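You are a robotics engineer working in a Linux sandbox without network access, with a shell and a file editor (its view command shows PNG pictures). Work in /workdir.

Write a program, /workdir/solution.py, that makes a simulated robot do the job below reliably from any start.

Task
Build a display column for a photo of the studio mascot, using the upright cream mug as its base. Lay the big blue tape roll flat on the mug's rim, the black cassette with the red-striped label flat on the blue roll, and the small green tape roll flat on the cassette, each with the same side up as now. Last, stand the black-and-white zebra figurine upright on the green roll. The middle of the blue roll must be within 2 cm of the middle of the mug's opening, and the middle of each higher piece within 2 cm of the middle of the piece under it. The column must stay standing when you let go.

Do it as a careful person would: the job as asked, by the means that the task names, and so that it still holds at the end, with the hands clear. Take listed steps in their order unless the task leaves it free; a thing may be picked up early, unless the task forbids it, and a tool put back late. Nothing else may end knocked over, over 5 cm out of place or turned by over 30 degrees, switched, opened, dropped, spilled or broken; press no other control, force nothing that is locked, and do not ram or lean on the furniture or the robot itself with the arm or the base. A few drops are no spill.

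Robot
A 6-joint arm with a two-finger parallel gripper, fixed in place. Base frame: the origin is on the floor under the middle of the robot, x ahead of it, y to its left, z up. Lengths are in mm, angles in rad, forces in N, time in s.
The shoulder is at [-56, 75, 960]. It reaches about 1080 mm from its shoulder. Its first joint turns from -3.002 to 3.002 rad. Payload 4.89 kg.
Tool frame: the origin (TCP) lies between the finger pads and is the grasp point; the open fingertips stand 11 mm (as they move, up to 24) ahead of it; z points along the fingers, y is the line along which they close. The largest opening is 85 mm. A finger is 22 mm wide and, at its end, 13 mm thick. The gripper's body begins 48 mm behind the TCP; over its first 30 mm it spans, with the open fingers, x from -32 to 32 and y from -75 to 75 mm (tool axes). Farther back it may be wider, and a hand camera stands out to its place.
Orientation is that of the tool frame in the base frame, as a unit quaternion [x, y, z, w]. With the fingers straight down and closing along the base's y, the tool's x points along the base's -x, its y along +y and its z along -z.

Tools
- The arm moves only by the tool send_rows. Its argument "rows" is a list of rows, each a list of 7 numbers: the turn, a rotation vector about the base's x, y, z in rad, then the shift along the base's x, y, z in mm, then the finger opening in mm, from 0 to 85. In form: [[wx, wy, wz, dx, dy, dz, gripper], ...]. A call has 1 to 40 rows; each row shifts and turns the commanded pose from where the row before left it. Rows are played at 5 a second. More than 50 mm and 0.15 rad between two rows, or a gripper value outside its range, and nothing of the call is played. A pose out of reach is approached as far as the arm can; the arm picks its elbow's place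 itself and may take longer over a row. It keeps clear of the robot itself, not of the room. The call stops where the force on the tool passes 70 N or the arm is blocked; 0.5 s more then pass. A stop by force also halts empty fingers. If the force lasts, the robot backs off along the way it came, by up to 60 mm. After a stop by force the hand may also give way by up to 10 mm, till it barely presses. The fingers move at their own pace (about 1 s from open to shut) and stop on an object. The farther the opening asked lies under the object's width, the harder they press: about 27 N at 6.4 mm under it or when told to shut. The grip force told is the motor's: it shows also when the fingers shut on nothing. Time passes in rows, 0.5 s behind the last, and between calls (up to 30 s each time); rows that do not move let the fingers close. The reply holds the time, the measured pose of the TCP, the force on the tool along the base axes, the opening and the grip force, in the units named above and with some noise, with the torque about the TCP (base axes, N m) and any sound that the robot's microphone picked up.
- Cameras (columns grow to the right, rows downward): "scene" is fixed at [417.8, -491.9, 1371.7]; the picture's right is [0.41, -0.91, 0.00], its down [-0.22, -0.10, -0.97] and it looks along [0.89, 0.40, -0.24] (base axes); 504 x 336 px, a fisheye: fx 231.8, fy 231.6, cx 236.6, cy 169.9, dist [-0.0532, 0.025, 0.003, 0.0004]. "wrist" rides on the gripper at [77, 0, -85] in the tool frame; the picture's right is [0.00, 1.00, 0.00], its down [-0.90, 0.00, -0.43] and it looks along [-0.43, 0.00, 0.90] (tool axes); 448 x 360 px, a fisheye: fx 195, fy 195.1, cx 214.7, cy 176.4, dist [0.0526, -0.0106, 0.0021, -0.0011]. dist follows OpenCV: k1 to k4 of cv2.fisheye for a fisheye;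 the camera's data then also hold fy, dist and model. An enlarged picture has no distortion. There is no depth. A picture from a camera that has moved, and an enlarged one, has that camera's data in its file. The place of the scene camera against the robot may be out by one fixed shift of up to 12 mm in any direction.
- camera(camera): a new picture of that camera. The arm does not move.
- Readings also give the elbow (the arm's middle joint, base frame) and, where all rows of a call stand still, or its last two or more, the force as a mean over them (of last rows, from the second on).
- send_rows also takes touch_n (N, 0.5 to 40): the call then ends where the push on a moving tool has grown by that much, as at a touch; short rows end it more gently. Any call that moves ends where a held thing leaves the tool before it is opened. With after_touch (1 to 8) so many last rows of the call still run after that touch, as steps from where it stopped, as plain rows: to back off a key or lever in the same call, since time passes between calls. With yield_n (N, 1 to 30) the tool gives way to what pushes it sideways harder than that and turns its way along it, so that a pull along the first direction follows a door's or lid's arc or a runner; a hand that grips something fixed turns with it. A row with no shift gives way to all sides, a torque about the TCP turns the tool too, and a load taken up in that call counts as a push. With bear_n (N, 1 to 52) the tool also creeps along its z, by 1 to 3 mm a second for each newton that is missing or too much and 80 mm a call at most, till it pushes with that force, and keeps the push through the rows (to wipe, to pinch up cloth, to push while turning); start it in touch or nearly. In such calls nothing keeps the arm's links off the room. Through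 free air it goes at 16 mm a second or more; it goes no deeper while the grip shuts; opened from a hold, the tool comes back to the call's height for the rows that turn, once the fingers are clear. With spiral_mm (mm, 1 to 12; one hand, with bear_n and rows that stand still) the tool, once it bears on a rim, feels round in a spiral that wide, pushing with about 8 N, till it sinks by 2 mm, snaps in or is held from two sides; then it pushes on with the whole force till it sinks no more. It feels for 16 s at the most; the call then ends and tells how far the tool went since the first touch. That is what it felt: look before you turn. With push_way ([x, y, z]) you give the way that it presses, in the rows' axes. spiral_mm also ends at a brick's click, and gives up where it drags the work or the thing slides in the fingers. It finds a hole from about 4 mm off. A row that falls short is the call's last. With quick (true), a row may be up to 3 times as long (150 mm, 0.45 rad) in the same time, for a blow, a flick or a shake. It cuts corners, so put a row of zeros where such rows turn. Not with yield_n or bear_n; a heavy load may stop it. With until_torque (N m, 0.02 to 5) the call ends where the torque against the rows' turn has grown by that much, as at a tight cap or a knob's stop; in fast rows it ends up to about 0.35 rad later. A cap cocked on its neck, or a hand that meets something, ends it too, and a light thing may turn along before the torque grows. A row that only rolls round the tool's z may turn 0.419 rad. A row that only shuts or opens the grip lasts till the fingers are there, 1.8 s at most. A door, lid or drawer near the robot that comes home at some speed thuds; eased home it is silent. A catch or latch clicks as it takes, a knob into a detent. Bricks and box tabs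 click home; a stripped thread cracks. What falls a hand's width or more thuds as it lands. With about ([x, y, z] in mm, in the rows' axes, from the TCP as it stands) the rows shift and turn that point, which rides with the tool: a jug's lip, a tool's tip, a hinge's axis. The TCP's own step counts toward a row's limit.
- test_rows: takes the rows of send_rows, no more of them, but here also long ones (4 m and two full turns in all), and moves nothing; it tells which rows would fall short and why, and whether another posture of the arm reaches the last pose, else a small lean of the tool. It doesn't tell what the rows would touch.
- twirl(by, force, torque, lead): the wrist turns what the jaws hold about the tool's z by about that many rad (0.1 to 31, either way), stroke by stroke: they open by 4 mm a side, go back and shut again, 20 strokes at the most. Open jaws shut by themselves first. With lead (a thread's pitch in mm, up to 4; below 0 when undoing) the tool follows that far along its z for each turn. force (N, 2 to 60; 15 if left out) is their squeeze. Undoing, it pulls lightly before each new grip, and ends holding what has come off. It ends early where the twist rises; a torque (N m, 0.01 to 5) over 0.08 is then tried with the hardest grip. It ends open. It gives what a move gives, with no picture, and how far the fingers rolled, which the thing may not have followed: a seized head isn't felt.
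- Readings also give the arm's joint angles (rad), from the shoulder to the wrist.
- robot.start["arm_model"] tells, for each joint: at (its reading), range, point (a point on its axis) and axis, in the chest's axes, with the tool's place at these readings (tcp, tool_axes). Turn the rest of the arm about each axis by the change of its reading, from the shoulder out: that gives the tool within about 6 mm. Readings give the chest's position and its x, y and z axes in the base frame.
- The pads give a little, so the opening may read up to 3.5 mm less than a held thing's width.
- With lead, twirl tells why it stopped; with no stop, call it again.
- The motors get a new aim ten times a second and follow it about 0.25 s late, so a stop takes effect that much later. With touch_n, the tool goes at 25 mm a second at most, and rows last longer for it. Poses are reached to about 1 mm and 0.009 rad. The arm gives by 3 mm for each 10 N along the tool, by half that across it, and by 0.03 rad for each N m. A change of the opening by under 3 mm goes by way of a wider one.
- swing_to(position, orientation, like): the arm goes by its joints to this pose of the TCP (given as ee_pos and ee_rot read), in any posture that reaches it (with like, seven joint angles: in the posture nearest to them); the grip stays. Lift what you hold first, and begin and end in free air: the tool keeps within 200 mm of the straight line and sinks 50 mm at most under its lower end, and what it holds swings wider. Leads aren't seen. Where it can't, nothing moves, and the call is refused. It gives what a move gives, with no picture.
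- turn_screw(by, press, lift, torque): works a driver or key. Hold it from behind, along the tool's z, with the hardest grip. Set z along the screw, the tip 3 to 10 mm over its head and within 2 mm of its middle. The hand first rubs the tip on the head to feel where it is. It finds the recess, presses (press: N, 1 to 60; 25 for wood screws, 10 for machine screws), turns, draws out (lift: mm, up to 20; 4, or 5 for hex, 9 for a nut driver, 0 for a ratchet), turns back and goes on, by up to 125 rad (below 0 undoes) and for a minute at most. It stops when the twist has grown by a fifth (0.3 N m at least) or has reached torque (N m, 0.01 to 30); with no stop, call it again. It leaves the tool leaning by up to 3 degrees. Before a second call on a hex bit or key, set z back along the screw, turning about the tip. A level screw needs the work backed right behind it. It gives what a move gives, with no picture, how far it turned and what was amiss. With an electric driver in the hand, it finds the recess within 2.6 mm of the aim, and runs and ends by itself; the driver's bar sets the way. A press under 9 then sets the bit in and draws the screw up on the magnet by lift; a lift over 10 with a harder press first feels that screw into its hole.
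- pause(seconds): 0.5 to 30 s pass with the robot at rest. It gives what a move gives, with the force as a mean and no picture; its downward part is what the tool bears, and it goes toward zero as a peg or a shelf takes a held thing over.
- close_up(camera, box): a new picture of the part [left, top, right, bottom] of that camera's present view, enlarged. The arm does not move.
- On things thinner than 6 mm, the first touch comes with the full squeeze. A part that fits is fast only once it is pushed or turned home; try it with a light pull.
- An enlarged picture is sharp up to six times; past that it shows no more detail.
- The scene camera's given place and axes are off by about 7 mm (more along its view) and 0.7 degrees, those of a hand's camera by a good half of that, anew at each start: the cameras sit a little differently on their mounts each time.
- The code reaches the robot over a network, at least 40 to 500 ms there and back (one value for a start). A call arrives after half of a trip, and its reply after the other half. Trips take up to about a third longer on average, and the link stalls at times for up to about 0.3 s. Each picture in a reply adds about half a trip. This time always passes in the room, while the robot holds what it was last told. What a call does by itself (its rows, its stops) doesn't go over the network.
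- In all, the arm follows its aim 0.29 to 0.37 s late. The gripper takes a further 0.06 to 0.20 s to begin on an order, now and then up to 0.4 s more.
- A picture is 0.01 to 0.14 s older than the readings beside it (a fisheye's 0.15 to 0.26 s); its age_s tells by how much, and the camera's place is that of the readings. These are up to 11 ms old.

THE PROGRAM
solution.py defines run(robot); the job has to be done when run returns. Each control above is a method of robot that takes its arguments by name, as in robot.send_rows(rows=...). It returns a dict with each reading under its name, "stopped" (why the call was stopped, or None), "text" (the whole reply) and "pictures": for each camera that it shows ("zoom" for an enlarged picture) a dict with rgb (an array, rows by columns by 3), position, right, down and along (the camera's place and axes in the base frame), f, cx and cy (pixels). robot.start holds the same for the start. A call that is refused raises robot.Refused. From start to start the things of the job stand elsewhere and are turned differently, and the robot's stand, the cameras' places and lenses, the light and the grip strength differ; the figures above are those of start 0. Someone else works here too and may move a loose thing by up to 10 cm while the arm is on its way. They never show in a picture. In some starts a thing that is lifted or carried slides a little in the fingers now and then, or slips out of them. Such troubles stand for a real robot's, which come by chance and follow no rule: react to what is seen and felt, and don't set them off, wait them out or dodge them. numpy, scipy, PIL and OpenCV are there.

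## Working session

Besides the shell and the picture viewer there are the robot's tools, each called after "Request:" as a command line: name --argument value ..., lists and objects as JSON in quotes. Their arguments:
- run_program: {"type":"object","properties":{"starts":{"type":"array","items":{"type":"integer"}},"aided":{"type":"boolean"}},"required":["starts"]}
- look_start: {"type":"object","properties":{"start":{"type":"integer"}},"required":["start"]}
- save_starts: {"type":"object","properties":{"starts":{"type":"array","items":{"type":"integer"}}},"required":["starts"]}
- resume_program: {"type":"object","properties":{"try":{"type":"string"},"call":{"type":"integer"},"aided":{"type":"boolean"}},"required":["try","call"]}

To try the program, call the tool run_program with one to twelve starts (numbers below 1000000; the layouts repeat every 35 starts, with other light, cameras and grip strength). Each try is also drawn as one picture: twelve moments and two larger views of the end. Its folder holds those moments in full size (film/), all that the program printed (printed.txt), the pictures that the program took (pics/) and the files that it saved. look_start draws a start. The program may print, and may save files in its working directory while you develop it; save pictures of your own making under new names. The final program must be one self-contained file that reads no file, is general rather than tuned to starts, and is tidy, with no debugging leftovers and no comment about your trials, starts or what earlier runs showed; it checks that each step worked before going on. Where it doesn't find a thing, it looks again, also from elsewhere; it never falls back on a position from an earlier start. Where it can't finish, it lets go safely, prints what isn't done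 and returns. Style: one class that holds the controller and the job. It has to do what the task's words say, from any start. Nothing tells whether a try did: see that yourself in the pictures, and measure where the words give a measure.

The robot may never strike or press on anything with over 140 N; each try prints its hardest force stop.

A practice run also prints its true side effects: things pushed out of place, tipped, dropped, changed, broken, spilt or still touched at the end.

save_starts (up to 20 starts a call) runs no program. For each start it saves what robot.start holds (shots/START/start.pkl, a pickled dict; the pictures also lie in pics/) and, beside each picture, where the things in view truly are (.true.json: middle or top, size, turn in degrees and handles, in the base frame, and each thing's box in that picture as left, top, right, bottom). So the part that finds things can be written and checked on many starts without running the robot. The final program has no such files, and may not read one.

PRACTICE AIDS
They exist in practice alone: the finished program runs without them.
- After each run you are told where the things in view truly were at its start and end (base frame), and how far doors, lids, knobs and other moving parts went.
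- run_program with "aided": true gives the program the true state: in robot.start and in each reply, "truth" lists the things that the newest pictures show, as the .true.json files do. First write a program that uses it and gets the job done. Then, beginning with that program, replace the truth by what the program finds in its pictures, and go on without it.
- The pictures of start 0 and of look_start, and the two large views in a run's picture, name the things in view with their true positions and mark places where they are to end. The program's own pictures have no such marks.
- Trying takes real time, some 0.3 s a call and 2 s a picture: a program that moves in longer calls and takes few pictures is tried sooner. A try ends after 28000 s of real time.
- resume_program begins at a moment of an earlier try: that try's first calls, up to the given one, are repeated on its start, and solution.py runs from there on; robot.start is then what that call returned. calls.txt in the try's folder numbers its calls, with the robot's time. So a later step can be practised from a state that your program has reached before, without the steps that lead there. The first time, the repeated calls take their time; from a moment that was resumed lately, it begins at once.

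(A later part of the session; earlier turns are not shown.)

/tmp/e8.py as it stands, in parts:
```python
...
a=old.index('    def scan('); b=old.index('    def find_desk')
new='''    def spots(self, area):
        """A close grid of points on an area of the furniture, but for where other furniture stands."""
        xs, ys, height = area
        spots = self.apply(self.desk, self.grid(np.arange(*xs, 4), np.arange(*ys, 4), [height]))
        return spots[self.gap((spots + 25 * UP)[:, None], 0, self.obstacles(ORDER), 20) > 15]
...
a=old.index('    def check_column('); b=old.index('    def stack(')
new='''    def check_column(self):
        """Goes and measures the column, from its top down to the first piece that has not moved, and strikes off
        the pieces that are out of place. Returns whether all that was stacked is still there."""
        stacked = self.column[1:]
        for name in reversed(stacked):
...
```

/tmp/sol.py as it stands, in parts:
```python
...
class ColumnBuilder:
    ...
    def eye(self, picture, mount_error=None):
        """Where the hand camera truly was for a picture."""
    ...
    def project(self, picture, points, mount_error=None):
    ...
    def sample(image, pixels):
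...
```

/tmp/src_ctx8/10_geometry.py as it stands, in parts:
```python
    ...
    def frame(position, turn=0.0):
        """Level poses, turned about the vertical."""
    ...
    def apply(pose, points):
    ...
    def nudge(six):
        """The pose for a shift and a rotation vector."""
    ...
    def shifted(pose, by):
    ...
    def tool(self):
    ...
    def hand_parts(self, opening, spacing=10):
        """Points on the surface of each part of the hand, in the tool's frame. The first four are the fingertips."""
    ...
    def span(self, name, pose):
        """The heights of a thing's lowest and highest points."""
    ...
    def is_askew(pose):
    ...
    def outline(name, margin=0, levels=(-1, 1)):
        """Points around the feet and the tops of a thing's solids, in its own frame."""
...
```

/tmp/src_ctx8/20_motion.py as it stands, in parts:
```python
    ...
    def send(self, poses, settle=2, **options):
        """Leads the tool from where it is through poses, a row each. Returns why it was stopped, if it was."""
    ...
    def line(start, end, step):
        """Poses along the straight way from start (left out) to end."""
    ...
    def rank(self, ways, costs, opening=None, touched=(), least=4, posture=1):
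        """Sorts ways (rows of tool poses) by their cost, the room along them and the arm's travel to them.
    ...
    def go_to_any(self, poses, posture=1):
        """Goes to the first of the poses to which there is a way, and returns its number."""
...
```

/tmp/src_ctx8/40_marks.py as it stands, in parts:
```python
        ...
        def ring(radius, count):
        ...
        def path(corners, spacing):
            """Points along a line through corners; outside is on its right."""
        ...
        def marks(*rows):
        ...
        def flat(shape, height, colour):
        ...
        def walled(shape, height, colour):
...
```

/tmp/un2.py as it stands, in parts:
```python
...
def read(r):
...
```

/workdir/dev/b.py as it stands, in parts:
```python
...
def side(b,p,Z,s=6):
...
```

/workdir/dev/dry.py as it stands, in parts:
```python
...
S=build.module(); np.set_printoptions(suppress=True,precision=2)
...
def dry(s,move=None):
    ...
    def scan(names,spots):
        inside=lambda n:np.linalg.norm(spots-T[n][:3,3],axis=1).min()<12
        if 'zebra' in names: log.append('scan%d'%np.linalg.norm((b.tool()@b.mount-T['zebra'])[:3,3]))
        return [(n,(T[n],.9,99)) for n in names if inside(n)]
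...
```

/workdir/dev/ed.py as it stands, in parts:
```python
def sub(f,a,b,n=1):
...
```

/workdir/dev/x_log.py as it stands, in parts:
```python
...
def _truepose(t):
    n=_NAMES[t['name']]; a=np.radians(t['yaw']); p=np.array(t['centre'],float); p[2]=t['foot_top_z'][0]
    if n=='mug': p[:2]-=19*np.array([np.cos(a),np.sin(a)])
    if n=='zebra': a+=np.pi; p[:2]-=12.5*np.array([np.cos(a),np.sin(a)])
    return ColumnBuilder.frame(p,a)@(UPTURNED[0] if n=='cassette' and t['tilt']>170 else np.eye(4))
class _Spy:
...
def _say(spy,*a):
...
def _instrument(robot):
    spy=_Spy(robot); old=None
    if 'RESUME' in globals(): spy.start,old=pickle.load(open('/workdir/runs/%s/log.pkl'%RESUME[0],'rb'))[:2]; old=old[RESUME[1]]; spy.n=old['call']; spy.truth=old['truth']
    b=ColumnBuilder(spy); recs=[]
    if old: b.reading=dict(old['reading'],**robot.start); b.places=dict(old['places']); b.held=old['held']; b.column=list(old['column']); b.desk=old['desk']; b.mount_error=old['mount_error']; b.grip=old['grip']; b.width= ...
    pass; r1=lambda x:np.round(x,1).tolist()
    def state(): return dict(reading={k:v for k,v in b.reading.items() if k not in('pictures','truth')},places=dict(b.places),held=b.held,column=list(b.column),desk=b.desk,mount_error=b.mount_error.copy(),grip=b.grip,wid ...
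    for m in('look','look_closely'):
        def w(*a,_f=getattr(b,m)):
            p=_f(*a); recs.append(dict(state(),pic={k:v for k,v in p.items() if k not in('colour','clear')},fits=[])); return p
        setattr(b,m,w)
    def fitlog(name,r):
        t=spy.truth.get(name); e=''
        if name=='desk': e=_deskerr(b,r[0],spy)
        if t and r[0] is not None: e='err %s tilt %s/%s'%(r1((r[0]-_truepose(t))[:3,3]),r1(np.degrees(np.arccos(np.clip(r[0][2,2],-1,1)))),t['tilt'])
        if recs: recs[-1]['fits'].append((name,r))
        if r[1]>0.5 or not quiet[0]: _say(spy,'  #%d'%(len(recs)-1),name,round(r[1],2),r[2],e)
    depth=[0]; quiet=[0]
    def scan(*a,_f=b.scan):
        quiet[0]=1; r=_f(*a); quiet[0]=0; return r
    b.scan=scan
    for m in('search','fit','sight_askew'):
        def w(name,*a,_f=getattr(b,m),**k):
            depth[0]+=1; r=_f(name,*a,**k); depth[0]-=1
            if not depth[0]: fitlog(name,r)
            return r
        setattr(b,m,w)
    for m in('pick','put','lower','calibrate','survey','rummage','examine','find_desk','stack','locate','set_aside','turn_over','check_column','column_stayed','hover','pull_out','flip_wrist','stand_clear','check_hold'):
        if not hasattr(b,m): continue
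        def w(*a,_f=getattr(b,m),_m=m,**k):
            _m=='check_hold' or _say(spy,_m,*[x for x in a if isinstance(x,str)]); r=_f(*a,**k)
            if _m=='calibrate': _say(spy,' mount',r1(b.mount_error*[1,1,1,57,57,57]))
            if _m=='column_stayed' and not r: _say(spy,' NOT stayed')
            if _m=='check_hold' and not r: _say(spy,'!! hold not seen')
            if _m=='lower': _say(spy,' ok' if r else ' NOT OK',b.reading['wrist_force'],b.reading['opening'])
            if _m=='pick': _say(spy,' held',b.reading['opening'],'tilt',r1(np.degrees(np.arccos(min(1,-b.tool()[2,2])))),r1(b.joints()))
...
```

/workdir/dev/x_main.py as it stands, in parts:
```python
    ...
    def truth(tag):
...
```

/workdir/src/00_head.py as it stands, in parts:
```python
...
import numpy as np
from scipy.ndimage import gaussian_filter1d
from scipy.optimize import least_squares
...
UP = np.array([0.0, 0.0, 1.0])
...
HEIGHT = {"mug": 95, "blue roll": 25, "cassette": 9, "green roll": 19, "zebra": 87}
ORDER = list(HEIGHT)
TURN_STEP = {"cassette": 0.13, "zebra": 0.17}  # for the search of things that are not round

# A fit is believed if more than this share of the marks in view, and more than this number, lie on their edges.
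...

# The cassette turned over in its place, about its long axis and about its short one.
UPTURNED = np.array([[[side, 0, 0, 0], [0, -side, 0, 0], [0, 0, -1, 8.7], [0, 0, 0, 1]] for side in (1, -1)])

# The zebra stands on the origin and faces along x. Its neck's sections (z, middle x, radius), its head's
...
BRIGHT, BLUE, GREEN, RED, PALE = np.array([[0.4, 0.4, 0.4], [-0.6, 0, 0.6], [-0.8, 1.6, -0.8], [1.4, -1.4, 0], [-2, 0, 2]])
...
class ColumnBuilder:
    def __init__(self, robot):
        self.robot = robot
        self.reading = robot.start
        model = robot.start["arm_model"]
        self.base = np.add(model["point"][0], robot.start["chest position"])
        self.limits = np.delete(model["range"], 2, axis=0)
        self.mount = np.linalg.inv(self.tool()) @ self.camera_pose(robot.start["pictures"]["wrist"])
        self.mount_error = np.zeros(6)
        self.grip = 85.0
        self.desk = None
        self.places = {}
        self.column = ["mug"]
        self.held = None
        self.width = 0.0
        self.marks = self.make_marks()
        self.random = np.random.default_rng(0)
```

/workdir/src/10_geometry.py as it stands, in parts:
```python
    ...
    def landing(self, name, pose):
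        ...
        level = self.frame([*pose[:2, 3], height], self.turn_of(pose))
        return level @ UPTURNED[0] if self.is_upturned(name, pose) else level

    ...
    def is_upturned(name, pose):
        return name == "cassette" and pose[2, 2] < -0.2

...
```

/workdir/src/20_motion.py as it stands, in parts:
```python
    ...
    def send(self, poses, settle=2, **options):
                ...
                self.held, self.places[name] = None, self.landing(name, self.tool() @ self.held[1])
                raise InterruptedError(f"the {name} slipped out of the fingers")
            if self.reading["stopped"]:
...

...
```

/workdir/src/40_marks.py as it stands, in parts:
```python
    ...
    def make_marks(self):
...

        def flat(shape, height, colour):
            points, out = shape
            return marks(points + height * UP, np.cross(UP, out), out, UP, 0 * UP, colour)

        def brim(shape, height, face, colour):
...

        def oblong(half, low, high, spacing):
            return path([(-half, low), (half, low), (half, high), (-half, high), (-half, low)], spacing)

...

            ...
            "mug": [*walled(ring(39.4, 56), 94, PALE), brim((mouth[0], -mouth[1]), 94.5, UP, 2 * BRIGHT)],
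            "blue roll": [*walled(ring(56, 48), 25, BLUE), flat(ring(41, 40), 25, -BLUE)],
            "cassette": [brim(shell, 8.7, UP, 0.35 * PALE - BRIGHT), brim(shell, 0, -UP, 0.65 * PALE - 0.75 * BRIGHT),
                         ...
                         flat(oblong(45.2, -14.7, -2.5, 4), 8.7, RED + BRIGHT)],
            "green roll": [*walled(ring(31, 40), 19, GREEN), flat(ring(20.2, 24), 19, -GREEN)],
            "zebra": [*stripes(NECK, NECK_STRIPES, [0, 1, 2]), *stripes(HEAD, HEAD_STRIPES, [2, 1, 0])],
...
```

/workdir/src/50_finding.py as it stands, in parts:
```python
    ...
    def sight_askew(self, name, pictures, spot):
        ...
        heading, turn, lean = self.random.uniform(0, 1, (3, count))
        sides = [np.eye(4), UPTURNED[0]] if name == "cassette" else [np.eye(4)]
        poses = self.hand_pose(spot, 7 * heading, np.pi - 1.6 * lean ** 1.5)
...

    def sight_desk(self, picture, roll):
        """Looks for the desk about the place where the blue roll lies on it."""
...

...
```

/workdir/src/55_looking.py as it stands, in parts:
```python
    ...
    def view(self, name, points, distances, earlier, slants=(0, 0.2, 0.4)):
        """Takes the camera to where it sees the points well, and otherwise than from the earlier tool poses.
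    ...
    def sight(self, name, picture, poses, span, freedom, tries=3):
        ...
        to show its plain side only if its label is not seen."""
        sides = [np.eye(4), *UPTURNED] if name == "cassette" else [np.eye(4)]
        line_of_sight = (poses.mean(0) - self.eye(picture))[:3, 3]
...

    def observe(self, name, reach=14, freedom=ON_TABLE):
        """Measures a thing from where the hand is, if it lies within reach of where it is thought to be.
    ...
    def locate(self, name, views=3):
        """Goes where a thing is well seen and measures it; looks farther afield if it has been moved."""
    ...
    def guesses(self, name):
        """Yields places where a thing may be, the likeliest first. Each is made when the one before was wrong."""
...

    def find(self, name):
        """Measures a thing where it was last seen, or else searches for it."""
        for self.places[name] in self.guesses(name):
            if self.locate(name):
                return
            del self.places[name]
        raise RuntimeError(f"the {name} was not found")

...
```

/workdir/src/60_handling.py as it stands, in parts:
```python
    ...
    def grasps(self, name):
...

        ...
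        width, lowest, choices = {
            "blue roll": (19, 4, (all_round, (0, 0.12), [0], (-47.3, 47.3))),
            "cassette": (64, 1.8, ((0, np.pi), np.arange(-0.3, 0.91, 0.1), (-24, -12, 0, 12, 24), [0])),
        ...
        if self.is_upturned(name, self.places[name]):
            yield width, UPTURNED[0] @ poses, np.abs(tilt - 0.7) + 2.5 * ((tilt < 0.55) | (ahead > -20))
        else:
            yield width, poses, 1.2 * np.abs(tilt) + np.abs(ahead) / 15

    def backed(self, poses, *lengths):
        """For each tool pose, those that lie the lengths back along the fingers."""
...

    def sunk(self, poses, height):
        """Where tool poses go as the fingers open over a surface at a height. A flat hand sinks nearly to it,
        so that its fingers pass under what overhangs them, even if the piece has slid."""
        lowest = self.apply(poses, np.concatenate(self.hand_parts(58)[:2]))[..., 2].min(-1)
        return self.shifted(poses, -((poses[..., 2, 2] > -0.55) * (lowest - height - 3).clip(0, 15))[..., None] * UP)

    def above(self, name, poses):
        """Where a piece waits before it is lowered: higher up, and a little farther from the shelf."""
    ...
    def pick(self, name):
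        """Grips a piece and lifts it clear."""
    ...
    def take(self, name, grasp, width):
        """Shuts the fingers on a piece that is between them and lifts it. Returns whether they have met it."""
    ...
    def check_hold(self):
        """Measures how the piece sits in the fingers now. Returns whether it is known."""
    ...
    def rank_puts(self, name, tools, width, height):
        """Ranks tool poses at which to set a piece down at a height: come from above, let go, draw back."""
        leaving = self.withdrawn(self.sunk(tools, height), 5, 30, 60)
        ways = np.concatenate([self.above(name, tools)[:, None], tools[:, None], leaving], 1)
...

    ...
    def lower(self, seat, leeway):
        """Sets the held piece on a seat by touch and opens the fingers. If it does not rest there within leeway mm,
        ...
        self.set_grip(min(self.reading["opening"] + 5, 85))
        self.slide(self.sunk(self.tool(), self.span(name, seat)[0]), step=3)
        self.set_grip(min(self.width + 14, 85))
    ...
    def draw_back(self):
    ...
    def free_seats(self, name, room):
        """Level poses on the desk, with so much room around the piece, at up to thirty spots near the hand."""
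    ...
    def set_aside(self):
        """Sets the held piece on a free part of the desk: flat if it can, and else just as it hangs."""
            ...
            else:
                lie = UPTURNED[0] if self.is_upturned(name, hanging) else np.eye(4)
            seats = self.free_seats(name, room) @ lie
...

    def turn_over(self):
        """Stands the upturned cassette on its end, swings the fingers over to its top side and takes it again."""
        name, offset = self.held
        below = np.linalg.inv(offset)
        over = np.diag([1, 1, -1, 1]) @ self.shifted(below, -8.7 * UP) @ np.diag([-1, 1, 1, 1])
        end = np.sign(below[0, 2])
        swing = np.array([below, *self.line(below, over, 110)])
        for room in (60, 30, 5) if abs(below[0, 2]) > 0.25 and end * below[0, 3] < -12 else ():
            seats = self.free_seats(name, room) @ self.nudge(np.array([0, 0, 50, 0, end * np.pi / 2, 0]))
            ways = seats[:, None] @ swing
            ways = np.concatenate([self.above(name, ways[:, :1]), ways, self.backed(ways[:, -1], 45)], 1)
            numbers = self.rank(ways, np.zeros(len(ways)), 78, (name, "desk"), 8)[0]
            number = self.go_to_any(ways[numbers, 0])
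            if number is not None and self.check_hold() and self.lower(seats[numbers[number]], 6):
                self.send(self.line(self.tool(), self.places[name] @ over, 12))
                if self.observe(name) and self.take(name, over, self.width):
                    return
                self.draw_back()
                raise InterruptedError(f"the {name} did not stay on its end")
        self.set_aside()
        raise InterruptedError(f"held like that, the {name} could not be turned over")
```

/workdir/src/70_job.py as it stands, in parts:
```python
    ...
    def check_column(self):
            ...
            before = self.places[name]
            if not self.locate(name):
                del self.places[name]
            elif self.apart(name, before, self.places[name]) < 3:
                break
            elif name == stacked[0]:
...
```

```bash
cd /workdir/dev; python3 - <<'E'
from ed import sub
sub('00_head.py','''# The cassette turned over in its place, about its long axis and about its short one.
UPTURNED = np.array([[[side, 0, 0, 0], [0, -side, 0, 0], [0, 0, -1, 8.7], [0, 0, 0, 1]] for side in (1, -1)])
''','''# A piece turned over in its place, about its x axis and about its y axis.
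UPTURNED = {name: np.array([[[side, 0, 0, 0], [0, -side, 0, 0], [0, 0, -1, height], [0, 0, 0, 1]] for side in (1, -1)])
            for name, height in HEIGHT.items()}
''')
sub('00_head.py','import gaussian_filter1d','import gaussian_filter1d, median_filter')
sub('00_head.py','''ORDER = list(HEIGHT)
''','''ORDER = list(HEIGHT)
ROLLS = ("blue roll", "green roll")
''')
sub('10_geometry.py','''        self.width = 0.0
''','''        self.width = 0.0
        self.fallen = set()
''')
sub('10_geometry.py','level @ UPTURNED[0] if','level @ UPTURNED[name][0] if')
sub('10_geometry.py','''        return name == "cassette" and pose[2, 2] < -0.2''','''        return name != "zebra" and pose[2, 2] < -0.2''')
sub('20_motion.py','''                raise InterruptedError(f"the {name} slipped''','''                self.fallen.add(name)
                raise InterruptedError(f"the {name} slipped''')
sub('40_marks.py','''        def flat(shape, height, colour):
            points, out = shape
            return marks(points + height * UP, np.cross(UP, out), out, UP, 0 * UP, colour)
''','''        def flat(shape, height, colour, face=UP):
            points, out = shape
            return marks(points + height * UP, np.cross(UP, out), out, face, 0 * UP, colour)
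''')
sub('40_marks.py','''        def oblong(half''','''        def roll(outer, core, height, colour):
            return [*walled(outer, height, colour), flat(core, height, -colour), flat(core, 0, -colour, -UP)]

        def oblong(half''')
sub('40_marks.py','[*walled(ring(56, 48), 25, BLUE), flat(ring(41, 40), 25, -BLUE)]','roll(ring(56, 48), ring(41, 40), 25, BLUE)')
sub('40_marks.py','[*walled(ring(31, 40), 19, GREEN), flat(ring(20.2, 24), 19, -GREEN)]','roll(ring(31, 40), ring(20.2, 24), 19, GREEN)')
sub('50_finding.py','[np.eye(4), UPTURNED[0]] if','[np.eye(4), UPTURNED[name][0]] if')
sub('50_finding.py','''    def sight_desk(self''','''    def tape_end(self, name, picture):
        """Which way a roll's loose end, a small wedge on its rim, points in a picture from above: about 0.3 if
        anticlockwise, as when it lies right side up, about -0.3 if clockwise, and 0 if it is not seen."""
        place, radius = self.places[name], self.radius(name)
        top = np.append(place[:2, 3], self.span(name, place)[1])
        out = self.frame(0 * UP, np.arange(0, 2 * np.pi, 0.25 / radius))[:, :3, 0]
        pixels = self.project(picture, top + np.arange(radius - 2, radius + 3, 0.125)[:, None, None] * out)
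        ray = self.eye(picture)[:3, 3] - top
        if np.hypot(*ray[:2]) > 0.3 * ray[2] or self.sample(picture["clear"], pixels).min() < 0.5:
            return 0
        tint = np.log(gaussian_filter1d(self.sample(picture["colour"], pixels), 1, axis=1)) @ self.marks[name][0, 5]
        ground = np.maximum(tint[-4:].mean(0), np.median(tint[-4:]))
        rim = np.clip((tint - ground) / np.maximum(np.median(tint[:6]) - ground, 0.2), 0.3, 0.7).sum(0) * 0.125 / 0.4
        bulge = rim - median_filter(rim, 100, mode="wrap")
        wedge = np.roll(bulge, 20 - gaussian_filter1d(bulge, 3, mode="wrap").argmax())
        return np.clip(wedge[:16].mean() - wedge[25:41].mean(), -0.35, 0.35) if wedge[20] > 0.35 else 0

    def sight_desk(self''')
sub('55_looking.py','[np.eye(4), *UPTURNED] if','[np.eye(4), *UPTURNED[name]] if')
sub('55_looking.py','''    def find(self, name):
        """Measures a thing where it was last seen, or else searches for it."""
        for self.places[name] in self.guesses(name):
            if self.locate(name):
                return
''','''    def read_side(self, name):
        """Looks at a roll from above, several times over, to tell which side up it lies."""
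        votes, earlier = 0, []
        while abs(votes) < 0.4 and len(earlier) < 5 and not self.is_askew(self.places[name]):
            self.view(name, self.apply(self.places[name], self.outline(name)), (170, 210), earlier)
            picture = self.observe(name)
            votes += self.tape_end(name, picture) if picture else 0
        if votes * self.places[name][2, 2] < -0.25:
            self.places[name] = self.places[name] @ UPTURNED[name][0]

    def find(self, name):
        """Measures a thing where it was last seen, or else searches for it."""
        for self.places[name] in self.guesses(name):
            if self.locate(name):
                if name in ROLLS and name in self.fallen:
                    self.read_side(name)
                return
''')
sub('60_handling.py','(all_round, (0, 0.12), [0], (-47.3, 47.3))','(all_round, (0, 0.12, 0.55, 0.68), [0], (-47.3, 47.3))')
sub('60_handling.py','yield width, UPTURNED[0] @ poses, np.abs(tilt - 0.7) + 2.5 * ((tilt < 0.55) | (ahead > -20))','yield width, UPTURNED[name][0] @ poses, np.abs(tilt - 0.7) + 2.5 * ((tilt < 0.54) | (ahead > ahead.min()))')
sub('60_handling.py','yield width, poses, 1.2 * np.abs(tilt) + np.abs(ahead) / 15','yield width, poses, (4 if name == "blue roll" else 1.2) * np.abs(tilt) + np.abs(ahead) / 15')
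sub('60_handling.py','lie = UPTURNED[0] if','lie = UPTURNED[name][0] if')
sub('60_handling.py','''    def sunk(self, poses, height):
        """Where tool poses go as the fingers open over a surface at a height. A flat hand sinks nearly to it,
        so that its fingers pass under what overhangs them, even if the piece has slid."""
        lowest = self.apply(poses, np.concatenate(self.hand_parts(58)[:2]))[..., 2].min(-1)
        return self.shifted(poses, -((poses[..., 2, 2] > -0.55) * (lowest - height - 3).clip(0, 15))[..., None] * UP)
''','''    def sunk(self, name, poses, height):
        """Where tool poses go as the fingers open over a surface at a height. At the zebra a flat hand sinks nearly
        to it, so that the fingers pass under the nose even if the zebra has slid in them."""
        lowest = self.apply(poses, np.concatenate(self.hand_parts(58)[:2]))[..., 2].min(-1)
        sink = (name == "zebra") * (poses[..., 2, 2] > -0.55) * (lowest - height - 3).clip(0, 15)
        return self.shifted(poses, -sink[..., None] * UP)
''')
sub('60_handling.py','self.sunk(tools, height)','self.sunk(name, tools, height)')
sub('60_handling.py','self.sunk(self.tool(), self.span','self.sunk(name, self.tool(), self.span')
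s=open('/workdir/src/60_handling.py').read(); i=s.index('    def turn_over(self):')
open('/workdir/src/60_handling.py','w').write(s[:i]+'''    def turn_over(self):
        """Stands an upturned piece on its edge and takes it again from its top side. The fingers swing over it,
        but from the blue roll, whose wall they pinch, they draw back and come anew."""
        name, offset = self.held
        if name in ROLLS:
            offset = offset @ self.frame(0 * UP, np.arctan2(-offset[1, 0], offset[1, 1]))
            self.held = name, offset
        below = np.linalg.inv(offset)
        over = np.diag([1, 1, -1, 1]) @ self.shifted(below, -HEIGHT[name] * UP) @ np.diag([-1, 1, 1, 1])
        swing = np.array([below, *self.line(below, over, 110)])
        end, half = np.sign(below[0, 2]), self.outline(name)[:, 0].max()
        possible = abs(below[0, 2]) > 0.25 and (name == "blue roll" or half + end * below[0, 3] < 38)
        for room in (60, 30, 5) if possible else ():
            seats = self.free_seats(name, room) @ self.nudge(np.array([0, 0, half, 0, end * np.pi / 2, 0]))
            ways = seats[:, None] @ swing
            ways = np.concatenate([self.above(name, ways[:, :1]), ways, self.backed(ways[:, -1], 65)], 1)
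            rolling_off = np.abs(seats[:, :3, 1] @ self.desk[:3, 0]) * (name in ROLLS)
            numbers = self.rank(ways, rolling_off, min(self.width + 14, 85), (name, "desk"), 8)[0]
            number = self.go_to_any(ways[numbers, 0])
            if number is None or not self.check_hold() or not self.lower(seats[numbers[number]], 6):
                continue
            if name == "blue roll":
                self.draw_back()
                return self.pick(name)
            self.send(self.line(self.tool(), self.places[name] @ over, 12))
            if self.observe(name) and self.take(name, over, self.width):
                return None
            self.draw_back()
            raise InterruptedError(f"the {name} did not stay on its edge")
        self.set_aside()
        raise InterruptedError(f"held like that, the {name} could not be turned over")
''')
sub('70_job.py','''            if not self.locate(name):
                del self.places[name]
''','''            if not self.locate(name):
                del self.places[name]
                self.fallen.add(name)
''')
E
sed -i "s/(UPTURNED\[0\] if n=='cassette' and t\['tilt'\]>170/(UPTURNED[n][0] if t['tilt']>170/; s/b.width=old\['width'\]/b.width=old['width']; b.fallen=set(old.get('fallen',ROLLS))/; s/width=b.width,truth/width=b.width,fallen=set(b.fallen),truth/; s/'turn_over',/'turn_over','read_side','carry_beside',/" x_log.py
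python3 - <<'E'
s=open('/workdir/dev/x_log.py').read()
s=s.replace("    depth=[0]; quiet=[0]\n","""    depth=[0]; quiet=[0]
    def tape_end(n,p,_f=b.tape_end):
        v=_f(n,p); _say(spy,' side',n,round(float(v),2),'true tilt',spy.truth.get(n,{}).get('tilt')); return v
    b.tape_end=tape_end
""")
open('/workdir/dev/x_log.py','w').write(s)
E
cat > /tmp/d3.py <<'E'
import sys; sys.path.insert(0,'/workdir/dev')
from dry import *
def flip(b,D,T):
    for n in ('blue roll','cassette','green roll'): T[n]=T[n]@S.UPTURNED[n][0]
for s in map(int,sys.argv[1:]): dry(s,flip)
E
(python3 /tmp/d3.py 3 11 > /tmp/a.txt 2>&1 & python3 /tmp/d3.py 5 0 > /tmp/b.txt 2>&1; wait); cat /tmp/a.txt /tmp/b.txt | sed -E 's/\[[^|]*col[^|]*\| //g'
```

```text
3 | Stopped: the blue roll was not found. | sim20 cpu1
11 | Stopped: the blue roll was not found. | sim20 cpu1
5 | Stopped: the blue roll was not found. | sim19 cpu1
0 | Stopped: the blue roll was not found. | sim21 cpu1Traceback (most recent call last):
  File "<stdin>", line 13, in <module>
  File "/workdir/dev/ed.py", line 2, in sub
    f='/workdir/src/'+f; s=open(f).read(); assert s.count(a)>=1,(f,a); open(f,'w').write(s.replace(a,b) if n==0 else s.replace(a,b,n))
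                                                  ^^^^^^^^^^^^^
AssertionError: ('/workdir/src/10_geometry.py', '        self.width = 0.0\n')
```

```bash
ls -t /tmp/bash_jobs.*/ | head -3; d=$(ls -td /tmp/bash_jobs.*/* | sed -n 2p); ls $d; grep -n "self.width = 0.0" /workdir/src/*.py; grep -rl "def tape_end" /tmp/bash_jobs.* 2>/dev/null | head
```

```text
77b1d2fa6180
5f379a14220a
pid
rc
stderr
stdout
waiter
/workdir/src/00_head.py:135:        self.width = 0.0
```

```bash
cd /workdir/dev; cat > ed.py <<'E'
import glob
def sub(f,a,b,n=1):
    fs=[g for g in sorted(glob.glob('/workdir/src/*.py')) if a in open(g).read()]
    fs=[g for g in fs if g.endswith(f)] or fs
    if len(fs)!=1: print('FAILED',len(fs),a[:70]); return
    s=open(fs[0]).read(); open(fs[0],'w').write(s.replace(a,b) if n==0 else s.replace(a,b,n))
E
cp ed.py /tmp/ed.py; python3 - <<'E'
from ed import sub
sub('','''        self.width = 0.0
''','''        self.width = 0.0
        self.fallen = set()
''')
sub('','level @ UPTURNED[0] if','level @ UPTURNED[name][0] if')
sub('','''        return name == "cassette" and pose[2, 2] < -0.2''','''        return name != "zebra" and pose[2, 2] < -0.2''')
sub('','''                raise InterruptedError(f"the {name} slipped''','''                self.fallen.add(name)
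                raise InterruptedError(f"the {name} slipped''')
sub('','''        def flat(shape, height, colour):
            points, out = shape
            return marks(points + height * UP, np.cross(UP, out), out, UP, 0 * UP, colour)
''','''        def flat(shape, height, colour, face=UP):
            points, out = shape
            return marks(points + height * UP, np.cross(UP, out), out, face, 0 * UP, colour)
''')
sub('','''        def oblong(half''','''        def roll(outer, core, height, colour):
            return [*walled(outer, height, colour), flat(core, height, -colour), flat(core, 0, -colour, -UP)]

        def oblong(half''')
sub('','[*walled(ring(56, 48), 25, BLUE), flat(ring(41, 40), 25, -BLUE)]','roll(ring(56, 48), ring(41, 40), 25, BLUE)')
sub('','[*walled(ring(31, 40), 19, GREEN), flat(ring(20.2, 24), 19, -GREEN)]','roll(ring(31, 40), ring(20.2, 24), 19, GREEN)')
sub('','[np.eye(4), UPTURNED[0]] if','[np.eye(4), UPTURNED[name][0]] if')
sub('','''    def sight_desk(self''','''    def tape_end(self, name, picture):
        """Which way a roll's loose end, a small wedge on its rim, points in a picture from above: about 0.3 if
        anticlockwise, as when it lies right side up, about -0.3 if clockwise, and 0 if it is not seen."""
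        place, radius = self.places[name], self.radius(name)
        top = np.append(place[:2, 3], self.span(name, place)[1])
        out = self.frame(0 * UP, np.arange(0, 2 * np.pi, 0.25 / radius))[:, :3, 0]
        pixels = self.project(picture, top + np.arange(radius - 2, radius + 3, 0.125)[:, None, None] * out)
        ray = self.eye(picture)[:3, 3] - top
        if np.hypot(*ray[:2]) > 0.3 * ray[2] or self.sample(picture["clear"], pixels).min() < 0.5:
            return 0
        tint = np.log(gaussian_filter1d(self.sample(picture["colour"], pixels), 1, axis=1)) @ self.marks[name][0, 5]
        ground = np.maximum(tint[-4:].mean(0), np.median(tint[-4:]))
        rim = np.clip((tint - ground) / np.maximum(np.median(tint[:6]) - ground, 0.2), 0.3, 0.7).sum(0) * 0.125 / 0.4
        bulge = rim - median_filter(rim, 100, mode="wrap")
        wedge = np.roll(bulge, 20 - gaussian_filter1d(bulge, 3, mode="wrap").argmax())
        return np.clip(wedge[:16].mean() - wedge[25:41].mean(), -0.35, 0.35) if wedge[20] > 0.35 else 0

    def sight_desk(self''')
sub('','[np.eye(4), *UPTURNED] if','[np.eye(4), *UPTURNED[name]] if')
sub('','''    def find(self, name):
        """Measures a thing where it was last seen, or else searches for it."""
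        for self.places[name] in self.guesses(name):
            if self.locate(name):
                return
''','''    def read_side(self, name):
        """Looks at a roll from above, several times over, to tell which side up it lies."""
        votes, earlier = 0, []
        while abs(votes) < 0.4 and len(earlier) < 5 and not self.is_askew(self.places[name]):
            self.view(name, self.apply(self.places[name], self.outline(name)), (170, 210), earlier)
            picture = self.observe(name)
            votes += self.tape_end(name, picture) if picture else 0
        if votes * self.places[name][2, 2] < -0.25:
            self.places[name] = self.places[name] @ UPTURNED[name][0]

    def find(self, name):
        """Measures a thing where it was last seen, or else searches for it."""
        for self.places[name] in self.guesses(name):
            if self.locate(name):
                if name in ROLLS and name in self.fallen:
                    self.read_side(name)
                return
''')
sub('','(all_round, (0, 0.12), [0], (-47.3, 47.3))','(all_round, (0, 0.12, 0.55, 0.68), [0], (-47.3, 47.3))')
sub('','yield width, UPTURNED[0] @ poses, np.abs(tilt - 0.7) + 2.5 * ((tilt < 0.55) | (ahead > -20))','yield width, UPTURNED[name][0] @ poses, np.abs(tilt - 0.7) + 2.5 * ((tilt < 0.54) | (ahead > ahead.min()))')
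sub('','yield width, poses, 1.2 * np.abs(tilt) + np.abs(ahead) / 15','yield width, poses, (4 if name == "blue roll" else 1.2) * np.abs(tilt) + np.abs(ahead) / 15')
sub('','lie = UPTURNED[0] if','lie = UPTURNED[name][0] if')
sub('','''    def sunk(self, poses, height):
        """Where tool poses go as the fingers open over a surface at a height. A flat hand sinks nearly to it,
        so that its fingers pass under what overhangs them, even if the piece has slid."""
        lowest = self.apply(poses, np.concatenate(self.hand_parts(58)[:2]))[..., 2].min(-1)
        return self.shifted(poses, -((poses[..., 2, 2] > -0.55) * (lowest - height - 3).clip(0, 15))[..., None] * UP)
''','''    def sunk(self, name, poses, height):
        """Where tool poses go as the fingers open over a surface at a height. At the zebra a flat hand sinks nearly
        to it, so that the fingers pass under the nose even if the zebra has slid in them."""
        lowest = self.apply(poses, np.concatenate(self.hand_parts(58)[:2]))[..., 2].min(-1)
        sink = (name == "zebra") * (poses[..., 2, 2] > -0.55) * (lowest - height - 3).clip(0, 15)
        return self.shifted(poses, -sink[..., None] * UP)
''')
sub('','self.sunk(tools, height)','self.sunk(name, tools, height)')
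sub('','self.sunk(self.tool(), self.span','self.sunk(name, self.tool(), self.span')
s=open('/workdir/src/60_handling.py').read(); i=s.index('    def turn_over(self):')
open('/workdir/src/60_handling.py','w').write(s[:i]+'''    def turn_over(self):
        """Stands an upturned piece on its edge and takes it again from its top side. The fingers swing over it,
        but from the blue roll, whose wall they pinch, they draw back and come anew."""
        name, offset = self.held
        if name in ROLLS:
            offset = offset @ self.frame(0 * UP, np.arctan2(-offset[1, 0], offset[1, 1]))
            self.held = name, offset
        below = np.linalg.inv(offset)
        over = np.diag([1, 1, -1, 1]) @ self.shifted(below, -HEIGHT[name] * UP) @ np.diag([-1, 1, 1, 1])
        swing = np.array([below, *self.line(below, over, 110)])
        end, half = np.sign(below[0, 2]), self.outline(name)[:, 0].max()
        possible = abs(below[0, 2]) > 0.25 and (name == "blue roll" or half + end * below[0, 3] < 38)
        for room in (60, 30, 5) if possible else ():
            seats = self.free_seats(name, room) @ self.nudge(np.array([0, 0, half, 0, end * np.pi / 2, 0]))
            ways = seats[:, None] @ swing
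            ways = np.concatenate([self.above(name, ways[:, :1]), ways, self.backed(ways[:, -1], 65)], 1)
            rolling_off = np.abs(seats[:, :3, 1] @ self.desk[:3, 0]) * (name in ROLLS)
            numbers = self.rank(ways, rolling_off, min(self.width + 14, 85), (name, "desk"), 8)[0]
            number = self.go_to_any(ways[numbers, 0])
            if number is None or not self.check_hold() or not self.lower(seats[numbers[number]], 6):
                continue
            if name == "blue roll":
                self.draw_back()
                return self.pick(name)
            self.send(self.line(self.tool(), self.places[name] @ over, 12))
            if self.observe(name) and self.take(name, over, self.width):
                return None
            self.draw_back()
            raise InterruptedError(f"the {name} did not stay on its edge")
        self.set_aside()
        raise InterruptedError(f"held like that, the {name} could not be turned over")
''')
sub('','''            if not self.locate(name):
                del self.places[name]
''','''            if not self.locate(name):
                del self.places[name]
                self.fallen.add(name)
''')
E
grep -c "def tape_end" x_log.py; sed -i 's/axis=1).min()<12/axis=1).min()<29/' dry.py
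(python3 /tmp/d3.py 3 11 > /tmp/a.txt 2>&1 & python3 /tmp/d3.py 5 0 > /tmp/b.txt 2>&1; wait); cat /tmp/a.txt /tmp/b.txt | sed -E 's/\[[^|]*col[^|]*\| //g'
```

```text
1
3 | blue t0 | cass t146 | turn | t34 | gree t146 | turn | t34 | scan399 | zebr t0 w34 h0 d-24 | The column stands. | sim288 cpu34
11 | blue t0 | cass t146 | turn | t34 | gree t146 | turn | t34 | scan399 | zebr t0 w34 h0 d-24 | The column stands. | sim288 cpu32
5 | blue t0 | cass t140 | turn | t40 | pull | gree t146 | turn | t34 | scan375 | zebr t0 w34 h0 d-24 | The column stands. | sim312 cpu40
0 | blue t0 | cass t146 | turn | t34 | pull | gree t146 | turn | t34 | scan400 | zebr t65 w44 h-65 d12 | The column stands. | sim335 cpu36
```

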